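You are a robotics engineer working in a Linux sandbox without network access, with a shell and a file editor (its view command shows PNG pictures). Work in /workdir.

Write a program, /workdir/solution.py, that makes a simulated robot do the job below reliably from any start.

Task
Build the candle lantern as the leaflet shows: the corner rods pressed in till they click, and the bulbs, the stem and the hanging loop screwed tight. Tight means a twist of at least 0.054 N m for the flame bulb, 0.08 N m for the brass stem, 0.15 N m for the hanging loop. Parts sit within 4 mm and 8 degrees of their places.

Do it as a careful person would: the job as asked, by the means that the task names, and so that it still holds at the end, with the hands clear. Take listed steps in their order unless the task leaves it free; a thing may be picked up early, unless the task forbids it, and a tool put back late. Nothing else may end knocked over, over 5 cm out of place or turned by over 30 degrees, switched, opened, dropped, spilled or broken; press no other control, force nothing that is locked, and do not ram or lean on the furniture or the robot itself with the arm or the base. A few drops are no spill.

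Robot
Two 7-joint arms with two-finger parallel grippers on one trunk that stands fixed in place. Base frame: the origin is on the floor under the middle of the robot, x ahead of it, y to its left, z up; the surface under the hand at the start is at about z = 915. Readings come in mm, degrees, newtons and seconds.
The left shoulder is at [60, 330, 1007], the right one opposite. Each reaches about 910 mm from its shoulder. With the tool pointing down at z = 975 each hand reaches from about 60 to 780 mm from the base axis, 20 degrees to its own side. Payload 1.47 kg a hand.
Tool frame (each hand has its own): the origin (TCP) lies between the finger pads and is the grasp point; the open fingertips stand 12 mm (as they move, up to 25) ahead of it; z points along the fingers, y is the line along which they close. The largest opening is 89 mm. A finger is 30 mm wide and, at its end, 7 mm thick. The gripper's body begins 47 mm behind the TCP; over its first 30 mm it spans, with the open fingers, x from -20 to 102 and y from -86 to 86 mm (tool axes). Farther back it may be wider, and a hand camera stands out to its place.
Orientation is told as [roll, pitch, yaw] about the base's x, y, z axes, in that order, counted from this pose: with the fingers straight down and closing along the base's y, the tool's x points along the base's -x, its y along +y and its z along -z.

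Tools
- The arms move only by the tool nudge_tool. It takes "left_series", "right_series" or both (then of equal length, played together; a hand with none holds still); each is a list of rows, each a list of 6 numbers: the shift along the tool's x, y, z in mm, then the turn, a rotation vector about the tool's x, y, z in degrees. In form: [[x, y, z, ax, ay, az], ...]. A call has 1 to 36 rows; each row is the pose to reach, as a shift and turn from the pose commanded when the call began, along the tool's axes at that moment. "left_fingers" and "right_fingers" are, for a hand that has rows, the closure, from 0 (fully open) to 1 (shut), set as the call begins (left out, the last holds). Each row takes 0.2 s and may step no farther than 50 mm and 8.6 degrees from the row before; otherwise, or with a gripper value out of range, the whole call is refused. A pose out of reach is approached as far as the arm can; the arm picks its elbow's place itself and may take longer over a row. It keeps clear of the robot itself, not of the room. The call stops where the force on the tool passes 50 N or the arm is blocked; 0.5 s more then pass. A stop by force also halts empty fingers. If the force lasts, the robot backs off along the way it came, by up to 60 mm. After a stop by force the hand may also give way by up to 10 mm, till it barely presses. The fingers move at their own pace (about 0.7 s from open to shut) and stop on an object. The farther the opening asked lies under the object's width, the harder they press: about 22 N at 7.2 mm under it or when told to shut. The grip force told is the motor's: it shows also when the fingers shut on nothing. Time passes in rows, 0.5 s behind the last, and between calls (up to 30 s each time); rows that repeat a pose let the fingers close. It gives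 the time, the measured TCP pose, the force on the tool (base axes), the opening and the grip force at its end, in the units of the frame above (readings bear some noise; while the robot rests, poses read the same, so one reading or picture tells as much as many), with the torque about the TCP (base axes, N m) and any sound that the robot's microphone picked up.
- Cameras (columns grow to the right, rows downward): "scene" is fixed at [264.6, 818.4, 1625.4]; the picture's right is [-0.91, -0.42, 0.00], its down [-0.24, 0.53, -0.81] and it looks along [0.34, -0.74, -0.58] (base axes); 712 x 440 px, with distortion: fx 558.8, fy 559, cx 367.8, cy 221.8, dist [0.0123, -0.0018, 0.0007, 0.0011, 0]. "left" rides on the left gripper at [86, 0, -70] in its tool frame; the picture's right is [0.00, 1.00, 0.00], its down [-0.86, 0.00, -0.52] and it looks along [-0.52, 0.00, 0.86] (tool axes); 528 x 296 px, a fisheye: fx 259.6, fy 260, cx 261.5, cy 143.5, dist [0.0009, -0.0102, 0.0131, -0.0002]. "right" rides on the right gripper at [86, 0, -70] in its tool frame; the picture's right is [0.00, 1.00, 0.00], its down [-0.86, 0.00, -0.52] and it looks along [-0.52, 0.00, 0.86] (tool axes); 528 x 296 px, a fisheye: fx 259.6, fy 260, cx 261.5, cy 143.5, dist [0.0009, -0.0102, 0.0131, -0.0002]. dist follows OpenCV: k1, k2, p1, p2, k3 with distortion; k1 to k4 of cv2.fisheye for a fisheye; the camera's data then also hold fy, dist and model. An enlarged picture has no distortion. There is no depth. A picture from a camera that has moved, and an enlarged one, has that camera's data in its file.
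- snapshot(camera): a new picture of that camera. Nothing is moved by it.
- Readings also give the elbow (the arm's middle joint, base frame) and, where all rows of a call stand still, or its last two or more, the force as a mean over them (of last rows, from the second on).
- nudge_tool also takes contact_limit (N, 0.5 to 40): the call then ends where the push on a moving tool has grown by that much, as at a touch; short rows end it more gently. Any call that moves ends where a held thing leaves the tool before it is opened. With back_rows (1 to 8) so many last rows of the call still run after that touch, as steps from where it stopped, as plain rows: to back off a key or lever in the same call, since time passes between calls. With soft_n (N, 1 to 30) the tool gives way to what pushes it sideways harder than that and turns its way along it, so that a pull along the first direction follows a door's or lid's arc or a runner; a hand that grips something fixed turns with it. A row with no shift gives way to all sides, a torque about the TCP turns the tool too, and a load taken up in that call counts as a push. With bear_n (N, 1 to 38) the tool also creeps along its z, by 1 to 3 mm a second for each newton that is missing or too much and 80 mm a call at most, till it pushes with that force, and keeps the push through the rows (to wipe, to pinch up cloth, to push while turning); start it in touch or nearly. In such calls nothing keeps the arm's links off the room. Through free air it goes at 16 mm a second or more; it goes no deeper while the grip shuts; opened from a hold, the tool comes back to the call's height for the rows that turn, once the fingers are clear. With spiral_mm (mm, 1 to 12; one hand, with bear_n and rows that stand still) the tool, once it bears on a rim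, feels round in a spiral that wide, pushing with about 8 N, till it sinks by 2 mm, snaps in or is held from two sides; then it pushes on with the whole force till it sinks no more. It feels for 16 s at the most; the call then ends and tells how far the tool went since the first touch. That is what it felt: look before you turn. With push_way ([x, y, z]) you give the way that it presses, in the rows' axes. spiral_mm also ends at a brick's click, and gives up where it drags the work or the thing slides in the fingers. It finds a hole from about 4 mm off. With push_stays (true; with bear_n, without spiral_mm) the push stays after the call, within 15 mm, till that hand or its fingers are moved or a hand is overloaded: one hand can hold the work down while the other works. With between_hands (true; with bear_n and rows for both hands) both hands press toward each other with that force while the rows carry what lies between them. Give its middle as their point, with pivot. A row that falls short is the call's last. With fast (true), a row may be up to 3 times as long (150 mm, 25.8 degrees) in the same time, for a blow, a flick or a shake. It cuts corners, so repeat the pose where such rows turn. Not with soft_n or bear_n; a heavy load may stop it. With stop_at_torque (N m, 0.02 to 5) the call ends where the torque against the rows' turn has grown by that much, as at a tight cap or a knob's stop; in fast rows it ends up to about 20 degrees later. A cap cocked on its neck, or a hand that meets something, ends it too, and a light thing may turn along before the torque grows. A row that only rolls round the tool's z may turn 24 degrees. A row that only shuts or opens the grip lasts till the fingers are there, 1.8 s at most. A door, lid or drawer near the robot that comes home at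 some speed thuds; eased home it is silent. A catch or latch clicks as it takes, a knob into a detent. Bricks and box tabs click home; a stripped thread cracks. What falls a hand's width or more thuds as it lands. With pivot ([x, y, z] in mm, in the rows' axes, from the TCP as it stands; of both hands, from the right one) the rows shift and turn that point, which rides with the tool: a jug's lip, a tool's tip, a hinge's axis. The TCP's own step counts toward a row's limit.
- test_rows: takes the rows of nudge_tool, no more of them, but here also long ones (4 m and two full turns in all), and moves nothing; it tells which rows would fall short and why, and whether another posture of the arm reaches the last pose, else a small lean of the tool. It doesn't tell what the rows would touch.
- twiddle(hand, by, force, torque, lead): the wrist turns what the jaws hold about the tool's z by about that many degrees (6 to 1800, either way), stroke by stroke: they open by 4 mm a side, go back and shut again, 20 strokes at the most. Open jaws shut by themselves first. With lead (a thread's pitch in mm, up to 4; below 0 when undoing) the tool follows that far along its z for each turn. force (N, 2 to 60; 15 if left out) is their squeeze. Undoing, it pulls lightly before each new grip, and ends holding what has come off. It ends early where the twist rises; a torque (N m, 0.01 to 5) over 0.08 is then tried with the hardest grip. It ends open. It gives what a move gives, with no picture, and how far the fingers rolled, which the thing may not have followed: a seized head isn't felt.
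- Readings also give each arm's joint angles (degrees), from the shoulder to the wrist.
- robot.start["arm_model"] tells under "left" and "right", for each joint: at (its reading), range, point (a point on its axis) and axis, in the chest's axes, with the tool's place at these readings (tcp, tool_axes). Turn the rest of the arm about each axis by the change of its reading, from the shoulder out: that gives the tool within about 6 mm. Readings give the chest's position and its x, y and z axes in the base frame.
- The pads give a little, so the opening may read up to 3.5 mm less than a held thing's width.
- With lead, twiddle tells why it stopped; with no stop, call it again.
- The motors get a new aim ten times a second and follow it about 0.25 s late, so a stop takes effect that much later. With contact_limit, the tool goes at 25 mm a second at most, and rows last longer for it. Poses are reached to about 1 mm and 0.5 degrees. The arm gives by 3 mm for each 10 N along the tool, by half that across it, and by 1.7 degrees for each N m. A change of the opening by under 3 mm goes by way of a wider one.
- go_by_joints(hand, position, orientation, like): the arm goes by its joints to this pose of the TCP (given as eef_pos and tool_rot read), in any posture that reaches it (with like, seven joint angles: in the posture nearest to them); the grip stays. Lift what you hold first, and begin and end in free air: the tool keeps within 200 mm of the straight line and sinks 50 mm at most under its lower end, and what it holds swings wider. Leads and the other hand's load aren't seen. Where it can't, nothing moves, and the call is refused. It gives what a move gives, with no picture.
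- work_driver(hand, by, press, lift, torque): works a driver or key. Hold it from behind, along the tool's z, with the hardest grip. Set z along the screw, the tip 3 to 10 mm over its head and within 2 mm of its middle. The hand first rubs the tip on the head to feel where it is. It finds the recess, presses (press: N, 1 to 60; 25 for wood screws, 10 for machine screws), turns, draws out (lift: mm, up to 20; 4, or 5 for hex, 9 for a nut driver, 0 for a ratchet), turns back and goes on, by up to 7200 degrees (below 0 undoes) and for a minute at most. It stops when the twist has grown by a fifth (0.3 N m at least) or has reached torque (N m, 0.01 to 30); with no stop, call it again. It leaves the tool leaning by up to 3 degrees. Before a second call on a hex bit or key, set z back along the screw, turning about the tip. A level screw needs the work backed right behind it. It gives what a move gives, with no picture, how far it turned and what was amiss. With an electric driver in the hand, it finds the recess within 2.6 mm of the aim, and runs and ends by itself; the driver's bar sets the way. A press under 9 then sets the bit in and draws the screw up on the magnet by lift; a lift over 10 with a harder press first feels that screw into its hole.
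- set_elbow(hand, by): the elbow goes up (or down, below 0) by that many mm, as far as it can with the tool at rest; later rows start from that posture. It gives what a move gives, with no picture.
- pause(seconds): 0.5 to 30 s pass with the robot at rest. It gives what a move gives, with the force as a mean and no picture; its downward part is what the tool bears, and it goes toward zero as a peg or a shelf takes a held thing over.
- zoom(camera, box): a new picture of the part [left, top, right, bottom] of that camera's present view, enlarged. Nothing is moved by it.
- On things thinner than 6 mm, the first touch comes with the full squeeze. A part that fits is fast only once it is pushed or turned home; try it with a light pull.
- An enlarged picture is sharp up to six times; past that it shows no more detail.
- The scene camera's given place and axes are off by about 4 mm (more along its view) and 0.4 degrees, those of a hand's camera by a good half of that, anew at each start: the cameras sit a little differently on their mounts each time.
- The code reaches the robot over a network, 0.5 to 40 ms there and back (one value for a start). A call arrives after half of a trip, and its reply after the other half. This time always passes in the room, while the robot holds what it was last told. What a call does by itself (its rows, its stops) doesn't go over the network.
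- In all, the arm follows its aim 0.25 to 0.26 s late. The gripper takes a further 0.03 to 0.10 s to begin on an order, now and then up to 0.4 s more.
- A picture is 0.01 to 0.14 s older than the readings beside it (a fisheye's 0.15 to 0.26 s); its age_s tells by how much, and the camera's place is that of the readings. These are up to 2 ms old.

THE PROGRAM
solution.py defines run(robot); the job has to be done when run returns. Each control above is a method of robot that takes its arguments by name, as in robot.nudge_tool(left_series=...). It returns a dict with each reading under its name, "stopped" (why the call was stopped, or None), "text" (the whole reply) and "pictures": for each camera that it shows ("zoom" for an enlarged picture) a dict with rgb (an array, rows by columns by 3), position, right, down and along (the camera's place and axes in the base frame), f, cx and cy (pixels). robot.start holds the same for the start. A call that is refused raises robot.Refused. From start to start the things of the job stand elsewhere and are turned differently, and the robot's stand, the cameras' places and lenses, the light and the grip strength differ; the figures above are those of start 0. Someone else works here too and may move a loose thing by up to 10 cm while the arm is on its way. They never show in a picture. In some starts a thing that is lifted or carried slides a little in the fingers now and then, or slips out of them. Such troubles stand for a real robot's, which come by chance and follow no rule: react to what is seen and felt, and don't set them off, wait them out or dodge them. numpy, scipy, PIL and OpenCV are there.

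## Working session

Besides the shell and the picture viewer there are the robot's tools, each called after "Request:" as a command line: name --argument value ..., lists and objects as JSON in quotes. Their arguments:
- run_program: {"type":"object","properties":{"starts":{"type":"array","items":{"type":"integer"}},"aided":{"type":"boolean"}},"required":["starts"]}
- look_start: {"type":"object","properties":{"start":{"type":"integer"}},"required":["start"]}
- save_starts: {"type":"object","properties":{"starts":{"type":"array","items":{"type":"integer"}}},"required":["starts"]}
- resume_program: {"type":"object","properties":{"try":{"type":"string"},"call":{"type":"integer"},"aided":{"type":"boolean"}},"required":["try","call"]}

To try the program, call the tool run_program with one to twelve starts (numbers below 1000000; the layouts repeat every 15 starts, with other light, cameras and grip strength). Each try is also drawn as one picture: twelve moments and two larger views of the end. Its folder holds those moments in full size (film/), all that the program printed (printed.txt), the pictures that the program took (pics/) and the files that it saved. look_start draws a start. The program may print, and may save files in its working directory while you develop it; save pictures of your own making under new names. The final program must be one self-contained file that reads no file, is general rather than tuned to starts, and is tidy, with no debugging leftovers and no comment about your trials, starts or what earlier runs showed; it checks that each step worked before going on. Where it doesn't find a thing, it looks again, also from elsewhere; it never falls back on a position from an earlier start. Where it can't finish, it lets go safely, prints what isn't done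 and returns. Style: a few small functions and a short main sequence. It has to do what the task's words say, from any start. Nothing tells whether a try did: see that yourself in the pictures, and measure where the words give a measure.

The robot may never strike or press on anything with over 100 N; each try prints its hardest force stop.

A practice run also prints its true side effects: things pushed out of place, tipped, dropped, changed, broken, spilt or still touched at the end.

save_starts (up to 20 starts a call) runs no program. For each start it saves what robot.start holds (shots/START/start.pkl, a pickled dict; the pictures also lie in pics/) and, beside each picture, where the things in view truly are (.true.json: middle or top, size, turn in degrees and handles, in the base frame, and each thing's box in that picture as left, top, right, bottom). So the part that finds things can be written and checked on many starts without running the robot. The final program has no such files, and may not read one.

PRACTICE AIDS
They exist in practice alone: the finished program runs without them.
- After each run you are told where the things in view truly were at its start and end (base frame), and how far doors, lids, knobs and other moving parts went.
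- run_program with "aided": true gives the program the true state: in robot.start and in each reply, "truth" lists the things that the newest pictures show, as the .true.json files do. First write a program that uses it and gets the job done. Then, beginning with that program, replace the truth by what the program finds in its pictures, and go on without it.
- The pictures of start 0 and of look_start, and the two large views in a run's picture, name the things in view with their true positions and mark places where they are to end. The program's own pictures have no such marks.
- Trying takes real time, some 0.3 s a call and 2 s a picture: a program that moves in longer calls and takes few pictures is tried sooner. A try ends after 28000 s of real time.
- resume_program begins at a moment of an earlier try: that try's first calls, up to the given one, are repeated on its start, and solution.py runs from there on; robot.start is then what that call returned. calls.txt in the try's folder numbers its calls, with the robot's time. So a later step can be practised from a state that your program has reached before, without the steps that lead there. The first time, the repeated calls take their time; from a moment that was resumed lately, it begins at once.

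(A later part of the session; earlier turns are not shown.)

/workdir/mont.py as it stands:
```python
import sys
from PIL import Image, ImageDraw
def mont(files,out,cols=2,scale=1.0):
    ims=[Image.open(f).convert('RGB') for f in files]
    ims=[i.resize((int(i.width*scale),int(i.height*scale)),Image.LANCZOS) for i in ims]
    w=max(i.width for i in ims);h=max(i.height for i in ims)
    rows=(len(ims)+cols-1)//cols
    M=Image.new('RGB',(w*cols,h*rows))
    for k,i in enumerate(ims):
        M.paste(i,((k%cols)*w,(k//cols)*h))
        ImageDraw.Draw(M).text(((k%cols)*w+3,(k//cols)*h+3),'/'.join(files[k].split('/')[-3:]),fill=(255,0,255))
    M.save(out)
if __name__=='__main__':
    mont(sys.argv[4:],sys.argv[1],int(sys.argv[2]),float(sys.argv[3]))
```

View /workdir/v/a.png

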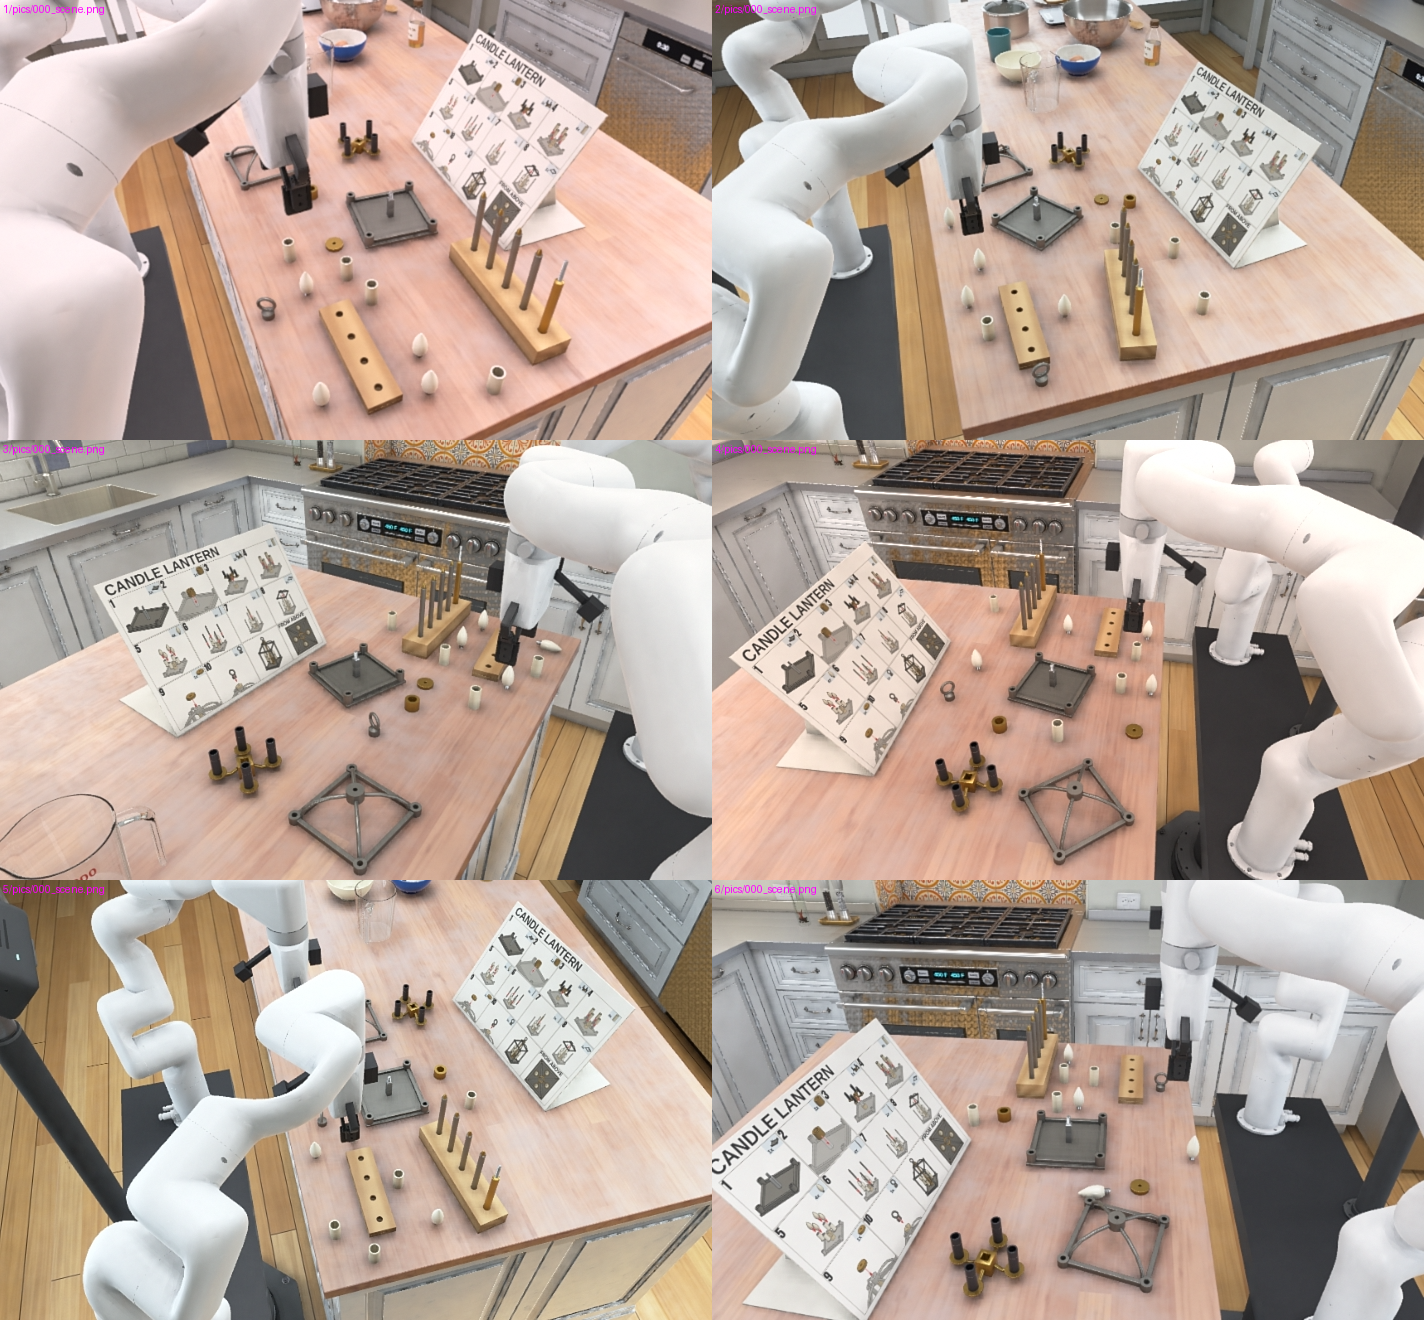

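View /workdir/v/b.png

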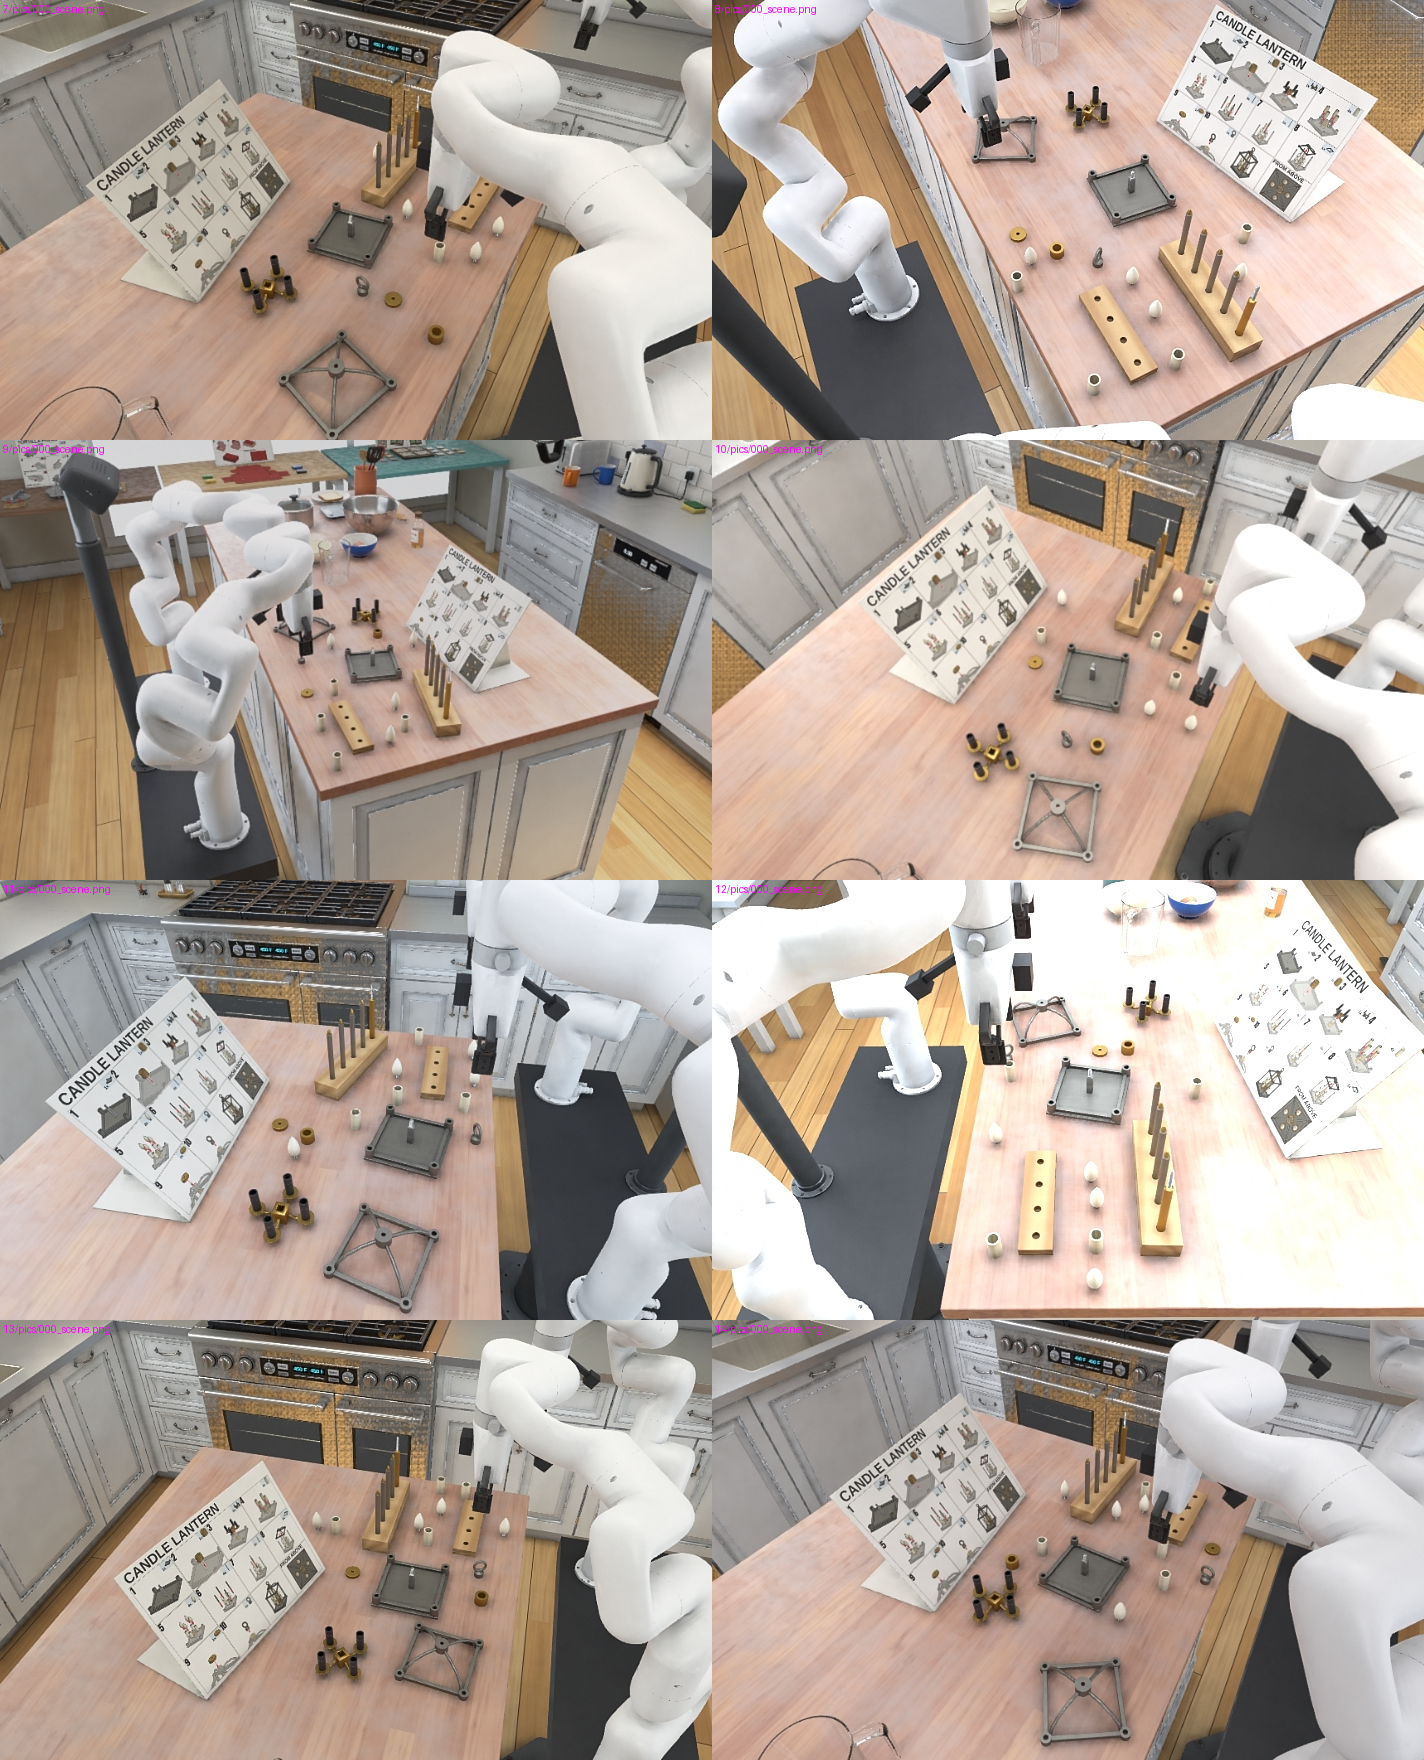

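```bash
cd /workdir && python3 mont.py v/a.png 3 1 shots/{0,1,2,3,4,5,6,7,8,9,10,11,12,13,14}/pics/000_left.png; python3 -c "
import numpy,scipy,cv2,PIL;print(numpy.__version__,scipy.__version__,cv2.__version__,PIL.__version__)
import pkgutil;print([m.name for m in pkgutil.iter_modules() if 'site-packages' in str(m.module_finder)])"; tail -c 3000 runs/001_start0/printed.txt | head -c 100; grep -n "^\['" runs/001_start0/printed.txt; python3 - <<'E'
import pickle
for s in range(15):
    st=pickle.load(open(f'/workdir/shots/{s}/start.pkl','rb'))
    p=st['pictures']
    print(s,[ (c,p[c]['rgb'].shape,p[c]['f'],p[c].get('model')) for c in p], st['left_tool_rot'], st['right_tool_rot'],st['left_joint angles'],st['right_joint angles'])
print(st['arm_model'])
E
```

```text
2.3.5 1.16.1 4.12.0 12.3.0
['OpenGL', 'PIL', 'absl', 'etils', 'fsspec', 'glfw', 'importlib_resources', 'mujoco', 'numpy', 'scipy', 'typing_extensions', 'zipp']
0.0001], [0.0, -0.0001, -1.0]]}}}
['Refused', 'start']
1.77 times; it has an f, cx and cy of its own2:['Refused', 'start']
0 [('scene', (440, 712, 3), 558.8, 'radial'), ('right', (296, 528, 3), 259.6, 'fisheye'), ('left', (296, 528, 3), 259.6, 'fisheye')] [0.0, 0.0, 0.0] [0.0, 0.0, 0.0] [55.7, -14.5, -17.1, 92.2, -4.3, 101.7, -141.8] [65.8, -27.3, -24.7, 100.3, -11.4, 104.6, -139.3]
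1 [('scene', (440, 712, 3), 518.1, 'radial'), ('right', (296, 528, 3), 259.6, 'fisheye'), ('left', (296, 528, 3), 259.6, 'fisheye')] [0.0, 0.0, 0.0] [0.0, 0.0, 0.0] [39.5, -9.4, -3.4, 84.0, -0.6, 105.3, -144.0] [69.3, -20.8, -27.4, 86.0, -10.2, 112.3, -140.5]
2 [('scene', (440, 712, 3), 603.2, 'radial'), ('right', (296, 528, 3), 259.6, 'fisheye'), ('left', (296, 528, 3), 259.6, 'fisheye')] [0.0, 0.0, 0.0] [0.0, 0.0, 0.0] [44.7, -21.6, -11.1, 96.7, -4.2, 104.5, -146.7] [68.3, -25.6, -26.3, 97.5, -11.4, 105.5, -138.8]
3 [('scene', (440, 712, 3), 521.7, 'radial'), ('right', (296, 528, 3), 259.6, 'fisheye'), ('left', (296, 528, 3), 259.6, 'fisheye')] [0.1, -0.1, 0.0] [0.0, 0.0, 0.0] [42.1, -14.9, 5.6, 103.2, 1.3, 91.6, -132.5] [68.9, -35.5, -25.6, 104.8, -15.2, 107.3, -137.0]
4 [('scene', (440, 712, 3), 452.5, 'radial'), ('right', (296, 528, 3), 259.6, 'fisheye'), ('left', (296, 528, 3), 259.6, 'fisheye')] [0.0, 0.0, 0.0] [0.0, 0.0, 0.0] [60.3, -25.8, -21.4, 105.5, -9.3, 98.6, -140.6] [-39.8, -7.9, -0.8, 83.5, -0.1, 104.4, 139.3]
5 [('scene', (440, 712, 3), 603.2, 'radial'), ('right', (296, 528, 3), 259.6, 'fisheye'), ('left', (296, 528, 3), 259.6, 'fisheye')] [0.0, 0.0, -0.1] [0.0, 0.0, 0.0] [71.2, -27.6, -27.7, 97.2, -13.0, 107.2, -137.7] [58.3, -14.8, -19.7, 88.0, -5.1, 105.9, -142.2]
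6 [('scene', (440, 712, 3), 515.9, 'radial'), ('right', (296, 528, 3), 259.6, 'fisheye'), ('left', (296, 528, 3), 259.6, 'fisheye')] [0.0, 0.0, 0.0] [0.0, 0.0, -0.1] [67.9, -23.9, -26.2, 99.2, -10.5, 102.3, -138.6] [65.8, -24.7, -24.8, 96.1, -10.5, 106.3, -139.9]
7 [('scene', (440, 712, 3), 481.6, 'radial'), ('right', (296, 528, 3), 259.6, 'fisheye'), ('left', (296, 528, 3), 259.6, 'fisheye')] [0.0, 0.0, 0.0] [0.0, 0.0, 0.0] [50.1, -17.6, -13.2, 98.6, -4.0, 98.5, -143.1] [-46.8, -8.4, -0.4, 85.1, -0.1, 103.3, 132.7]
8 [('scene', (440, 712, 3), 603.2, 'radial'), ('right', (296, 528, 3), 259.6, 'fisheye'), ('left', (296, 528, 3), 259.6, 'fisheye')] [0.0, 0.0, 0.0] [-0.1, 0.0, 0.0] [48.7, -29.4, -15.3, 94.2, -8.2, 114.1, -148.1] [-27.3, -3.3, -4.2, 71.2, -0.3, 112.0, 148.3]
9 [('scene', (440, 712, 3), 603.2, 'radial'), ('right', (296, 528, 3), 259.6, 'fisheye'), ('left', (296, 528, 3), 259.6, 'fisheye')] [0.0, 0.0, 0.0] [0.0, 0.0, 0.0] [44.1, -12.8, 4.9, 101.2, 1.1, 91.5, -131.1] [67.6, -40.3, -24.6, 109.6, -16.4, 107.3, -136.6]
10 [('scene', (440, 712, 3), 447.3, 'radial'), ('right', (296, 528, 3), 259.6, 'fisheye'), ('left', (296, 528, 3), 259.6, 'fisheye')] [0.0, 0.0, 0.0] [0.1, 0.0, 0.0] [40.4, -10.7, -3.2, 91.7, -0.6, 99.0, -142.8] [75.8, -30.6, -29.2, 94.3, -15.5, 112.2, -135.9]
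11 [('scene', (440, 712, 3), 452.1, 'radial'), ('right', (296, 528, 3), 259.6, 'fisheye'), ('left', (296, 528, 3), 259.6, 'fisheye')] [0.0, 0.0, 0.0] [0.0, 0.0, 0.0] [74.8, -29.5, -29.8, 101.2, -14.6, 104.5, -135.4] [61.1, -16.7, -21.8, 89.7, -6.4, 105.7, -141.5]
12 [('scene', (440, 712, 3), 517.0, 'radial'), ('right', (296, 528, 3), 259.6, 'fisheye'), ('left', (296, 528, 3), 259.6, 'fisheye')] [0.0, 0.0, 0.0] [-0.1, 0.0, 0.0] [81.3, -28.9, -41.4, 89.5, -20.1, 111.7, -144.1] [28.5, -7.4, 6.6, 80.0, 0.8, 107.3, -144.7]
13 [('scene', (440, 712, 3), 603.2, 'radial'), ('right', (296, 528, 3), 259.6, 'fisheye'), ('left', (296, 528, 3), 259.6, 'fisheye')] [0.0, 0.0, 0.0] [0.0, 0.0, -0.1] [35.1, 1.8, 4.8, 66.0, -0.2, 112.2, -140.2] [74.6, -32.6, -26.9, 88.4, -16.4, 120.2, -136.9]
14 [('scene', (440, 712, 3), 461.3, 'radial'), ('right', (296, 528, 3), 259.6, 'fisheye'), ('left', (296, 528, 3), 259.6, 'fisheye')] [0.1, -0.1, 0.0] [0.1, 0.0, 0.0] [42.8, -12.1, -5.6, 93.7, -1.3, 98.3, -142.8] [71.7, -24.5, -28.1, 84.5, -12.6, 116.9, -139.9]
{'left': {'at': [42.82, -12.05, -5.57, 93.69, -1.27, 98.31, -142.82], 'range': [[-175.0, 175.0], [-116.0, 118.0], [-175.0, 175.0], [-3.0, 181.0], [-175.0, 175.0], [-95.0, 178.0], [-175.0, 175.0]], 'point': [[60.0, 330.0, 0.0], [60.0, 330.0, 0.0], [15.1, 371.6, 286.5], [56.1, 340.6, 297.5], [318.0, 143.7, 423.6], [318.0, 143.7, 423.6], [378.7, 97.9, 326.6]], 'axis': [[0.0, 0.0, -1.0], [0.6796, 0.7335, 0.0], [0.1532, -0.1419, -0.9779], [0.6068, 0.7946, -0.0203], [-0.7882, 0.5982, -0.1446], [0.6044, 0.7967, 0.0016], [-0.001, -0.0012, 1.0]], 'slides': [False, False, False, False, False, False, False], 'tcp': [378.8, 98.1, 176.8], 'tool_axes': [[-1.0, 0.0, -0.001], [0.0, 1.0, 0.0012], [0.001, 0.0012, -1.0]]}, 'right': {'at': [71.73, -24.53, -28.09, 84.47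, -12.61, 116.86, -139.94], 'range': [[-175.0, 175.0], [-116.0, 118.0], [-175.0, 175.0], [-3.0, 181.0], [-175.0, 175.0], [-95.0, 178.0], [-175.0, 175.0]], 'point': [[60.0, -330.0, 0.0], [60.0, -330.0, 0.0], [21.9, -445.5, 266.6], [58.6, -413.3, 285.8], [277.2, -251.8, 508.1], [277.2, -251.8, 508.1], [335.4, -202.8, 411.2]], 'axis': [[0.0, 0.0, 1.0], [-0.9496, 0.3135, 0.0], [-0.1301, -0.3943, 0.9097], [-0.7034, 0.6834, 0.1955], [0.683, 0.5736, 0.4523], [-0.6434, 0.7655, 0.0008], [-0.0001, 0.001, -1.0]], 'slides': [False, False, False, False, False, False, False], 'tcp': [335.4, -202.7, 261.4], 'tool_axes': [[-1.0, 0.0003, 0.0001], [0.0003, 1.0, 0.001], [-0.0001, 0.001, -1.0]]}}
```

View /workdir/v/a.png

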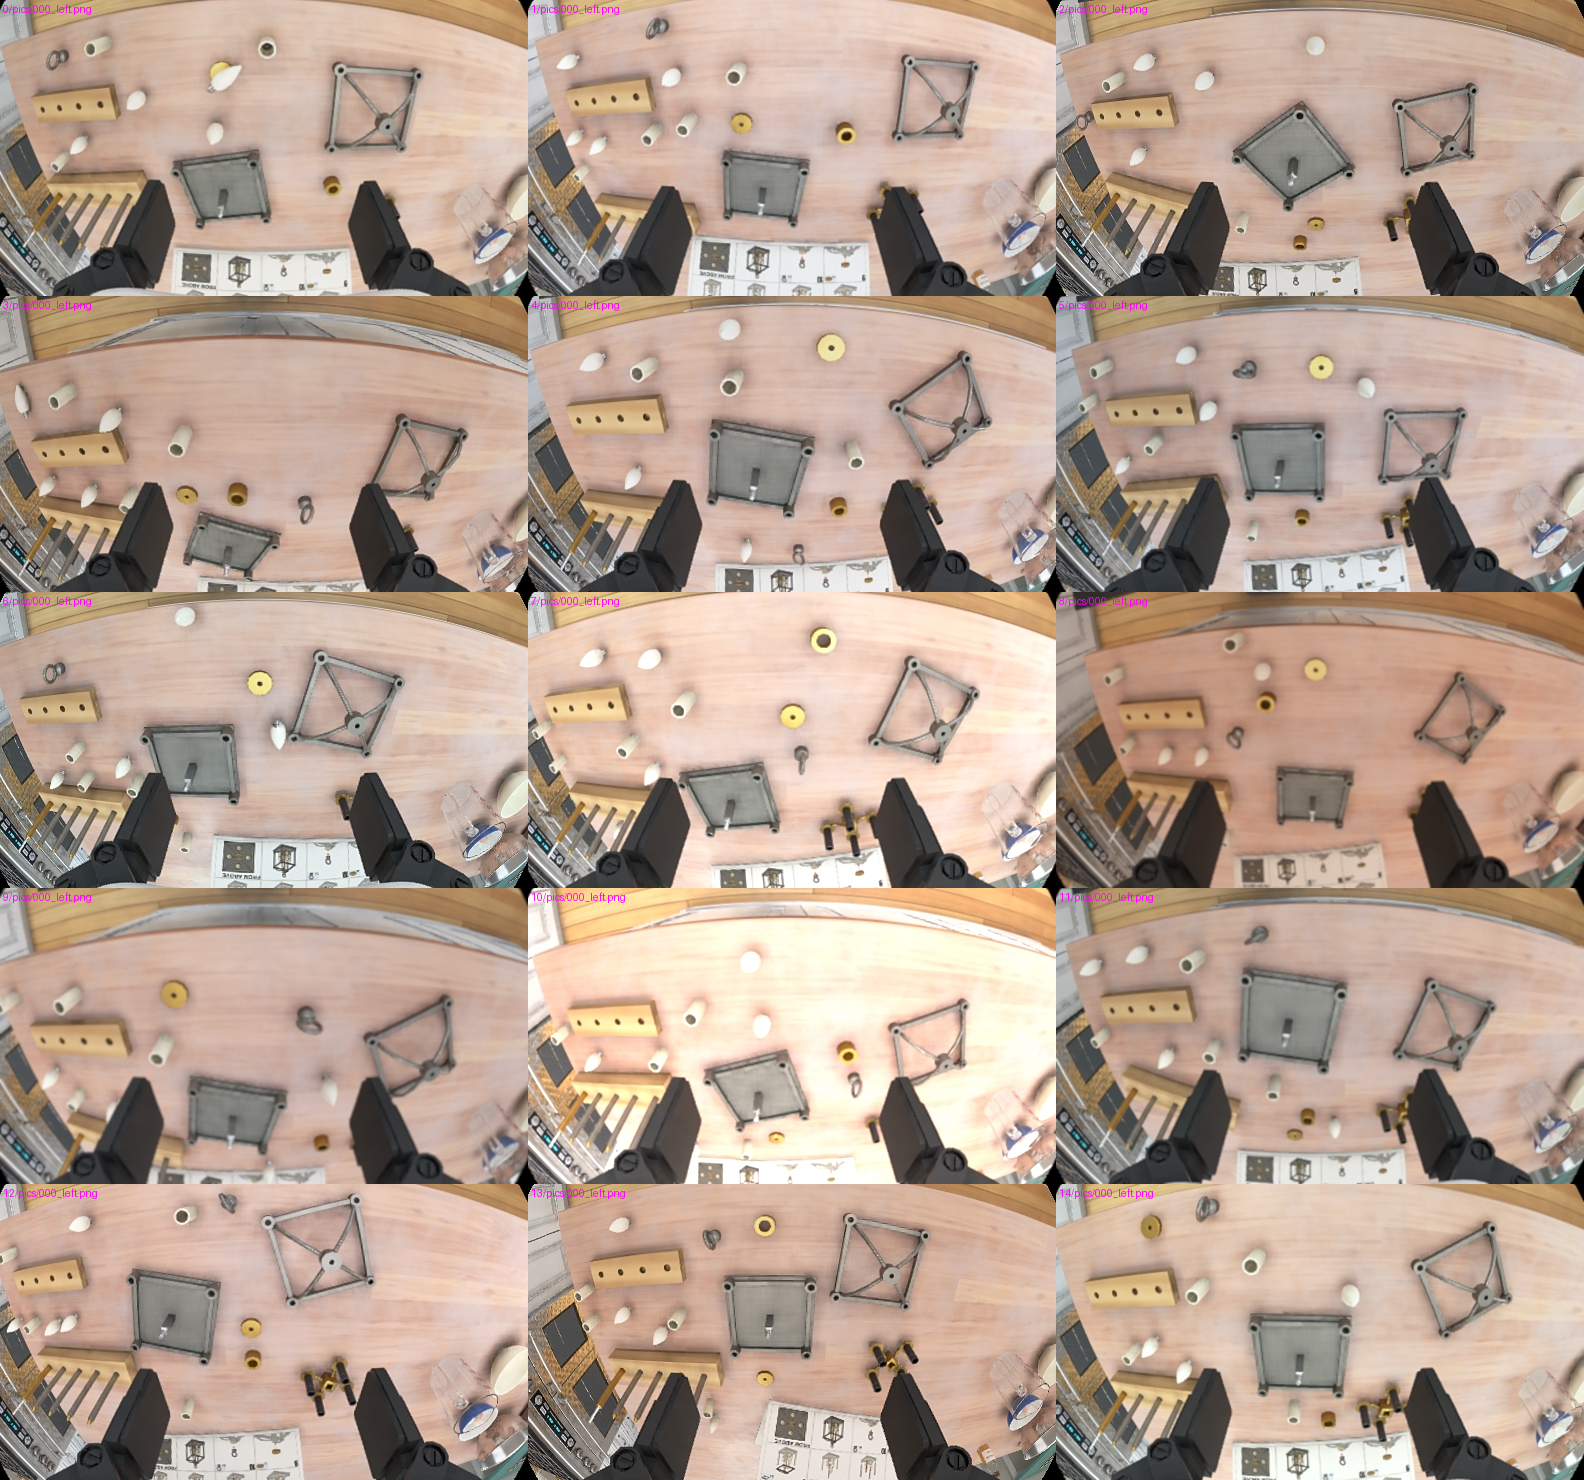

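```bash
cd /workdir && cat > xl.py <<'E'
import numpy as np, time, pickle
from scipy.spatial.transform import Rotation as Rot
R0=np.diag([-1.,1.,-1.])
def rot(rpy): return Rot.from_euler('xyz',rpy,degrees=True).as_matrix()@R0
def rpy(R): return Rot.from_matrix(R@R0).as_euler('xyz',degrees=True)
def brief(r,h):
    return f"t={r['time']} p={r[h+'_eef_pos']} r={r[h+'_tool_rot']} F={r[h+'_ft_force']} M={r[h+'_moment']} o={r[h+'_opening']} g={r[h+'_grip_force']} stop={r['stopped']} "+' | '.join(l for l in r['text'].split('\n') if not l.startswith(('left_','right_','chest','time')))
class X:
    def __init__(s,robot):
        s.rb=robot;s.r=robot.start;s.pics=[]
    def pose(s,h): return np.array(s.r[h+'_eef_pos']),rot(s.r[h+'_tool_rot'])
    def call(s,name,h,**k):
        t=time.time();s.r=getattr(s.rb,name)(**k);print(name,h,brief(s.r,h),list(s.r.get('pictures',{})),f'{time.time()-t:.1f}s');return s.r
    def move(s,h,p=None,R=None,step=40,hold=1,fingers=None,**k):
        p0,Rc=s.pose(h)
        p=p0 if p is None else np.array(p,float);R=Rc if R is None else R
        d=Rc.T@(p-p0);w=Rot.from_matrix(Rc.T@R).as_rotvec(degrees=True)
        n=int(max(1,np.ceil(np.linalg.norm(d)/step),np.ceil(np.linalg.norm(w)/8)))
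        rows=[list(np.r_[d,w]*(i+1)/n) for i in range(n)];rows+=[rows[-1]]*hold
        a={h+'_series':[[float(x) for x in r] for r in rows]}
        if fingers is not None:a[h+'_fingers']=fingers
        return s.call('nudge_tool',h,**a,**k)
    def zoom(s,h,box,tag=''):
        t=time.time();r=s.rb.zoom(camera=h,box=[int(b) for b in box]);p=r['pictures']['zoom']
        print('zoom',tag,box,r['text'],p['rgb'].shape,p['f'],p['cx'],p['cy'],p['along'],f'{time.time()-t:.1f}s')
        s.pics.append((tag,h,s.pose(h) if h!='scene' else None,dict(p)));return p
    def look(s,h,P,half,tag=''):
        p,R=s.pose(h);C=p+R@[86,0,-70];a=np.radians(31.2)
        A=R@np.array([[0,1,0],[-np.cos(a),0,-np.sin(a)],[-np.sin(a),0,np.cos(a)]]).T
        q=A.T@(np.array(P)-C);th=np.arctan2(np.hypot(q[0],q[1]),q[2]);u=np.array([261.5,143.5])+260*th*q[:2]/np.hypot(q[0],q[1])
        hp=260*half/np.linalg.norm(q)
        return s.zoom(h,[max(0,u[0]-hp*1.78),max(0,u[1]-hp),min(528,u[0]+hp*1.78),min(296,u[1]+hp)],tag)
    def save(s): pickle.dump(s.pics,open('pics.pkl','wb'))
E
cat > solution.py <<'E'
import sys,os;sys.path.insert(0,'/workdir')
print(os.getcwd())
from xl import *
def run(robot):
    x=X(robot)
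    x.move('right',[300,-400,1250])
    r=x.move('left',[560,50,1100])
    print(r['text'])
    for k in range(2):x.move('left',[560,50,1100])
    x.look('left',[600,50,940],110,'base')
    x.look('left',[600,50,970],30,'post')
    x.zoom('left',[0,0,528,296],'full')
    x.zoom('left',[0,0,150,100],'corner')
    x.zoom('left',[200,100,300,280],'tall')
    t=time.time();r=robot.snapshot(camera='left');print(r.keys(),time.time()-t)
    x.move('left',[560,50,1100],fingers=1,hold=4)
    x.zoom('left',[176,160,352,296],'fingers')
    print(robot.test_rows(left_series=[[-200,0,0,0,0,0]]))
    x.save()
E
```

```text
(no output)
```

Request:
run_program --starts '[0]' --aided true

```text
start 0: the program ran to its end; ended at 8 s after 13 calls; force stops 0; side effects: none; picture: runs/003_start0/film.png
truly, at the start (base frame, mm): lantern base middle [600.0, 50.0, 951.0], turned -171.0 degrees; brass spacer middle [586.0, 245.0, 926.0], turned 155.0 degrees; candle arm cross middle [676.0, 362.0, 945.0], turned 72.0 degrees; candle sleeve middle [344.0, 124.0, 937.0], turned -101.0 degrees; candle sleeve middle [754.0, -149.0, 937.0], turned 163.0 degrees; candle sleeve middle [324.0, -123.0, 937.0], turned 28.0 degrees; candle sleeve middle [534.0, -293.0, 937.0], turned -87.0 degrees; arched top frame middle [440.0, 296.0, 945.0], turned -89.0 degrees; brass rosette middle [385.0, 61.0, 919.0], turned 153.0 degrees; flame bulb middle [389.0, 66.0, 934.0], turned 35.0 degrees; corner rod middle [596.0, -131.0, 1004.0], turned -174.0 degrees; flame bulb middle [491.0, -214.0, 944.0], turned -177.0 degrees; corner rod middle [601.0, -180.0, 1004.0], turned -174.0 degrees; flame bulb middle [413.0, -68.0, 944.0], turned -41.0 degrees; corner rod middle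 [606.0, -230.0, 1004.0], turned -174.0 degrees; flame bulb middle [469.0, 49.0, 944.0], turned -50.0 degrees
truly, at the end (base frame, mm): lantern base middle [600.0, 50.0, 951.0], turned -171.0 degrees; brass spacer middle [586.0, 245.0, 926.0], turned 155.0 degrees; candle arm cross middle [676.0, 362.0, 945.0], turned 72.0 degrees; candle sleeve middle [344.0, 124.0, 937.0], turned -101.0 degrees; candle sleeve middle [754.0, -149.0, 937.0], turned 163.0 degrees; candle sleeve middle [324.0, -123.0, 937.0], turned 28.0 degrees; candle sleeve middle [534.0, -293.0, 937.0], turned -87.0 degrees; arched top frame middle [440.0, 296.0, 945.0], turned -89.0 degrees; brass rosette middle [385.0, 61.0, 919.0], turned 153.0 degrees; flame bulb middle [389.0, 66.0, 934.0], turned 35.0 degrees; corner rod middle [596.0, -131.0, 1004.0], turned -174.0 degrees; flame bulb middle [491.0, -214.0, 944.0], turned -177.0 degrees; corner rod middle [601.0, -180.0, 1004.0], turned -174.0 degrees; flame bulb middle [413.0, -68.0, 944.0], turned -41.0 degrees; corner rod middle [606.0, -230.0, 1004.0], turned -174.0 degrees; flame bulb middle [469.0, 49.0, 944.0], turned -50.0 degrees
the last pose from here)', 'left hand would fall short': 'row 1 (row 1: the arm is stretched; short by 138.0 mm and 0.0 degrees; no clear posture reaches the last pose from here)', 'truth': [{'name': 'lantern base', 'centre': [600.0, 50.0, 951.0], 'size': [152.0, 152.0, 71.0], 'yaw': -171.0, 'tilt': 0, 'foot_top_z': [915.0, 986.0]}, {'name': 'brass spacer', 'centre': [586.0, 245.0, 926.0], 'size': [30.0, 30.0, 22.0], 'yaw': 155.0, 'tilt': 0, 'foot_top_z': [915.0, 937.0]}, {'name': 'candle arm cross', 'centre': [676.0, 362.0, 945.0], 'size': [122.0, 122.0, 60.0], 'yaw': 72.0, 'tilt': 0, 'foot_top_z': [915.0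, 975.0]}, {'name': 'candle sleeve', 'centre': [344.0, 124.0, 937.0], 'size': [22.0, 22.0, 44.0], 'yaw': -101.0, 'tilt': 0, 'foot_top_z': [915.0, 959.0]}, {'name': 'candle sleeve', 'centre': [754.0, -149.0, 937.0], 'size': [22.0, 22.0, 44.0], 'yaw': 163.0, 'tilt': 0, 'foot_top_z': [915.0, 959.0]}, {'name': 'candle sleeve', 'centre': [324.0, -123.0, 937.0], 'size': [22.0, 22.0, 44.0], 'yaw': 28.0, 'tilt': 0, 'foot_top_z': [915.0, 959.0]}, {'name': 'candle sleeve', 'centre': [534.0, -293.0, 937.0], 'size': [22.0, 22.0, 44.0], 'yaw': -87.0, 'tilt': 0, 'foot_top_z': [915.0, 959.0]}, {'name': 'arched top frame', 'centre': [440.0, 296.0, 945.0], 'size': [151.0, 151.0, 60.0], 'yaw': -89.0, 'tilt': 0, 'foot_top_z': [915.0, 975.0]}, {'name': 'brass rosette', 'centre': [385.0, 61.0, 919.0], 'size': [36.0, 36.0, 8.0], 'yaw': 153.0, 'tilt': 0, 'foot_top_z': [915.0, 923.0]}, {'name': 'flame bulb', 'centre': [389.0, 66.0, 934.0], 'size': [24.0, 24.0, 58.0], 'yaw': 35.0, 'tilt': 96, 'foot_top_z': [917.0, 950.0]}, {'name': 'corner rod', 'centre': [596.0, -131.0, 1004.0], 'size': [12.0, 12.0, 163.0], 'yaw': -174.0, 'tilt': 0, 'foot_top_z': [923.0, 1086.0]}, {'name': 'flame bulb', 'centre': [491.0, -214.0, 944.0], 'size': [24.0, 24.0, 58.0], 'yaw': -177.0, 'tilt': 0, 'foot_top_z': [915.0, 973.0]}, {'name': 'corner rod', 'centre': [601.0, -180.0, 1004.0], 'size': [12.0, 12.0, 163.0], 'yaw': -174.0, 'tilt': 0, 'foot_top_z': [923.0, 1086.0]}, {'name': 'flame bulb', 'centre': [413.0, -68.0, 944.0], 'size': [24.0, 24.0, 58.0], 'yaw': -41.0, 'tilt': 0, 'foot_top_z': [915.0, 973.0]}, {'name': 'corner rod', 'centre': [606.0, -230.0, 1004.0], 'size': [12.0, 12.0, 163.0], 'yaw': -174.0, 'tilt': 0, 'foot_top_z': [923.0, 1086.0]}, {'name': 'flame bulb', 'centre': [469.0, 49.0, 944.0], 'size': [24.0,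 24.0, 58.0], 'yaw': -50.0, 'tilt': 0, 'foot_top_z': [915.0, 973.0]}], 'pictures': {}}
```

```bash
cd /workdir; cut -c1-400 runs/003_start0/printed.txt; ls runs/003_start0 runs/003_start0/pics; cat runs/003_start0/calls.txt; cat runs/003_start0/pics/*zoom.json; python3 mont.py v/a.png 2 1.3 runs/003_start0/pics/*zoom.png
```

```text
/workdir/runs/003_start0
nudge_tool right t=1.9 p=[298.1, -401.5, 1251.0] r=[0.1, 0.0, -0.1] F=[-0.2, 0.5, 0.9] M=[0.0, -0.02, 0.01] o=88.9 g=0.1 stop=None right joints allow a turn about the tool's z of: [360.0, -60.0] [] 2.3s
nudge_tool left t=4.0 p=[559.0, 51.9, 1100.1] r=[0.0, 0.0, -0.1] F=[0.6, 0.5, 0.2] M=[0.0, 0.0, -0.03] o=88.9 g=0.1 stop=None left joints allow a turn about the tool's z of: [20.0, -350.0] [] 2.4s
time: 4.0
left_eef_pos: [559.0, 51.9, 1100.1]
left_tool_rot: [0.0, 0.0, -0.1]
left_ft_force: [0.6, 0.5, 0.2]
left_moment: [0.0, 0.0, -0.03]
left_opening: 88.9
left_grip_force: 0.1
left_joint angles: [44.9, 22.3, -22.2, 67.4, 8.3, 91.8, -155.7]
left_elbow: [185.9, 235.4, 1260.5]
right_eef_pos: [298.3, -401.0, 1251.0]
right_tool_rot: [0.0, 0.0, -0.1]
right_ft_force: [0.5, 0.1, -0.8]
right_moment: [-0.01, 0.0, -0.03]
right_opening: 88.9
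right_grip_force: 0.0
right_joint angles: [58.7, -45.1, -29.3, 94.1, -24.8, 124.4, -157.4]
right_elbow: [-9.8, -493.4, 1245.8]
left joints allow a turn about the tool's z of: [20.0, -350.0]
chest position: [-0.0, -0.0, 1006.9]
chest axes: [[1.0, 0.0, 0.0001], [0.0, 1.0, 0.0], [-0.0001, 0.0, 1.0]]
nudge_tool left t=4.9 p=[560.3, 49.2, 1099.8] r=[0.0, 0.0, 0.0] F=[-0.2, -0.4, -0.4] M=[-0.03, 0.04, -0.01] o=88.9 g=0.1 stop=None left joints allow a turn about the tool's z of: [20.0, -350.0] [] 1.0s
nudge_tool left t=5.8 p=[560.2, 49.2, 1099.9] r=[0.0, 0.0, 0.0] F=[0.1, -0.9, 0.0] M=[0.01, 0.01, 0.01] o=88.9 g=0.1 stop=None left joints allow a turn about the tool's z of: [20.0, -350.0] [] 1.0s
zoom base [np.float64(68.03993687338655), np.float64(22.965999515081833), np.float64(456.5479412688951), np.float64(241.22892333278327)] 0.99 times; it has an f, cx and cy of its own (528, 528, 3) 257.0 262.7 282.6 [ 5.179e-01 -4.000e-04 -8.554e-01] 3.2s
zoom post [np.float64(203.59780661345283), np.float64(114.93573736628593), np.float64(321.16356794266073), np.float64(180.98391788831282)] 4.37 times; it has an f, cx and cy of its own (528, 528, 3) 1133.9 261.5 248.0 [ 5.179e-01 -4.000e-04 -8.554e-01] 1.6s
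zoom full [0, 0, 528, 296] 0.47 times; it has an f, cx and cy of its own (528, 528, 3) 123.1 263.8 263.8 [ 5.179e-01 -4.000e-04 -8.554e-01] 2.0s
zoom corner [0, 0, 150, 100] 1.04 times; it has an f, cx and cy of its own (528, 528, 3) 268.8 576.3 576.3 [ 5.179e-01 -4.000e-04 -8.554e-01] 1.6s
zoom tall [200, 100, 300, 280] 2.66 times; it has an f, cx and cy of its own (528, 528, 3) 690.7 299.1 118.8 [ 5.179e-01 -4.000e-04 -8.554e-01] 1.4s
dict_keys(['stopped', 'text', 'taken', 'truth', 'pictures']) 1.6804356575012207
nudge_tool left t=8.0 p=[560.0, 49.7, 1099.7] r=[0.0, 0.0, 0.0] F=[-0.1, -0.7, -0.8] M=[0.0, 0.05, 0.02] o=0.0 g=18.0 stop=None left joints allow a turn about the tool's z of: [20.0, -350.0] [] 2.2s
zoom fingers [176, 160, 352, 296] 2.52 times; it has an f, cx and cy of its own (528, 528, 3) 655.4 255.5 14.0 [ 5.176e-01 -3.000e-04 -8.556e-01] 1.6s
{'stopped': None, 'text': 'left hand would fall short: row 1 (row 1: the arm is stretched; short by 138.0 mm and 0.0 degrees; no clear posture reaches the last pose from here)', 'left hand would fall short': 'row 1 (row 1: the arm is stretched; short by 138.0 mm and 0.0 degrees; no clear posture reaches the last pose from here)', 'truth': [{'name': 'lantern base', 'centre': [600.0, 50.0, 951.0], '
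runs/003_start0:
calls.txt
film
film.png
pics
pics.pkl
printed.txt
solution.py

runs/003_start0/pics:
000_left.json
000_left.png
000_right.json
000_right.png
000_scene.json
000_scene.png
006_zoom.json
006_zoom.png
007_zoom.json
007_zoom.png
008_zoom.json
008_zoom.png
009_zoom.json
009_zoom.png
010_zoom.json
010_zoom.png
011_left.json
011_left.png
013_zoom.json
013_zoom.png
1 1.9 s nudge_tool
2 4.0 s nudge_tool
3 4.9 s nudge_tool
4 5.8 s nudge_tool
5 5.8 s zoom
6 5.8 s zoom
7 5.8 s zoom
8 5.8 s zoom
9 5.8 s zoom
10 5.9 s snapshot
11 8.0 s nudge_tool
12 8.0 s zoom
13 8.0 s test_rows
{"position": [473.8, 50.1, 1170.0], "right": [0.0013, 1.0, 0.0002], "down": [0.8554, -0.0013, 0.5179], "along": [0.5179, -0.0004, -0.8554], "f": 257.0, "cx": 262.7, "cy": 282.6, "age_s": 0.226}{"position": [473.8, 50.1, 1170.0], "right": [0.0013, 1.0, 0.0002], "down": [0.8554, -0.0013, 0.5179], "along": [0.5179, -0.0004, -0.8554], "f": 1133.9, "cx": 261.5, "cy": 248.0, "age_s": 0.236}{"position": [473.8, 50.1, 1170.0], "right": [0.0013, 1.0, 0.0002], "down": [0.8554, -0.0013, 0.5179], "along": [0.5179, -0.0004, -0.8554], "f": 123.1, "cx": 263.8, "cy": 263.8, "age_s": 0.212}{"position": [473.8, 50.1, 1170.0], "right": [0.0013, 1.0, 0.0002], "down": [0.8554, -0.0013, 0.5179], "along": [0.5179, -0.0004, -0.8554], "f": 268.8, "cx": 576.3, "cy": 576.3, "age_s": 0.222}{"position": [473.8, 50.1, 1170.0], "right": [0.0013, 1.0, 0.0002], "down": [0.8554, -0.0013, 0.5179], "along": [0.5179, -0.0004, -0.8554], "f": 690.7, "cx": 299.1, "cy": 118.8, "age_s": 0.232}{"position": [473.6, 50.5, 1169.8], "right": [0.0013, 1.0, 0.0004], "down": [0.8556, -0.0014, 0.5176], "along": [0.5176, -0.0003, -0.8556], "f": 655.4, "cx": 255.5, "cy": 14.0, "age_s": 0.235}
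```

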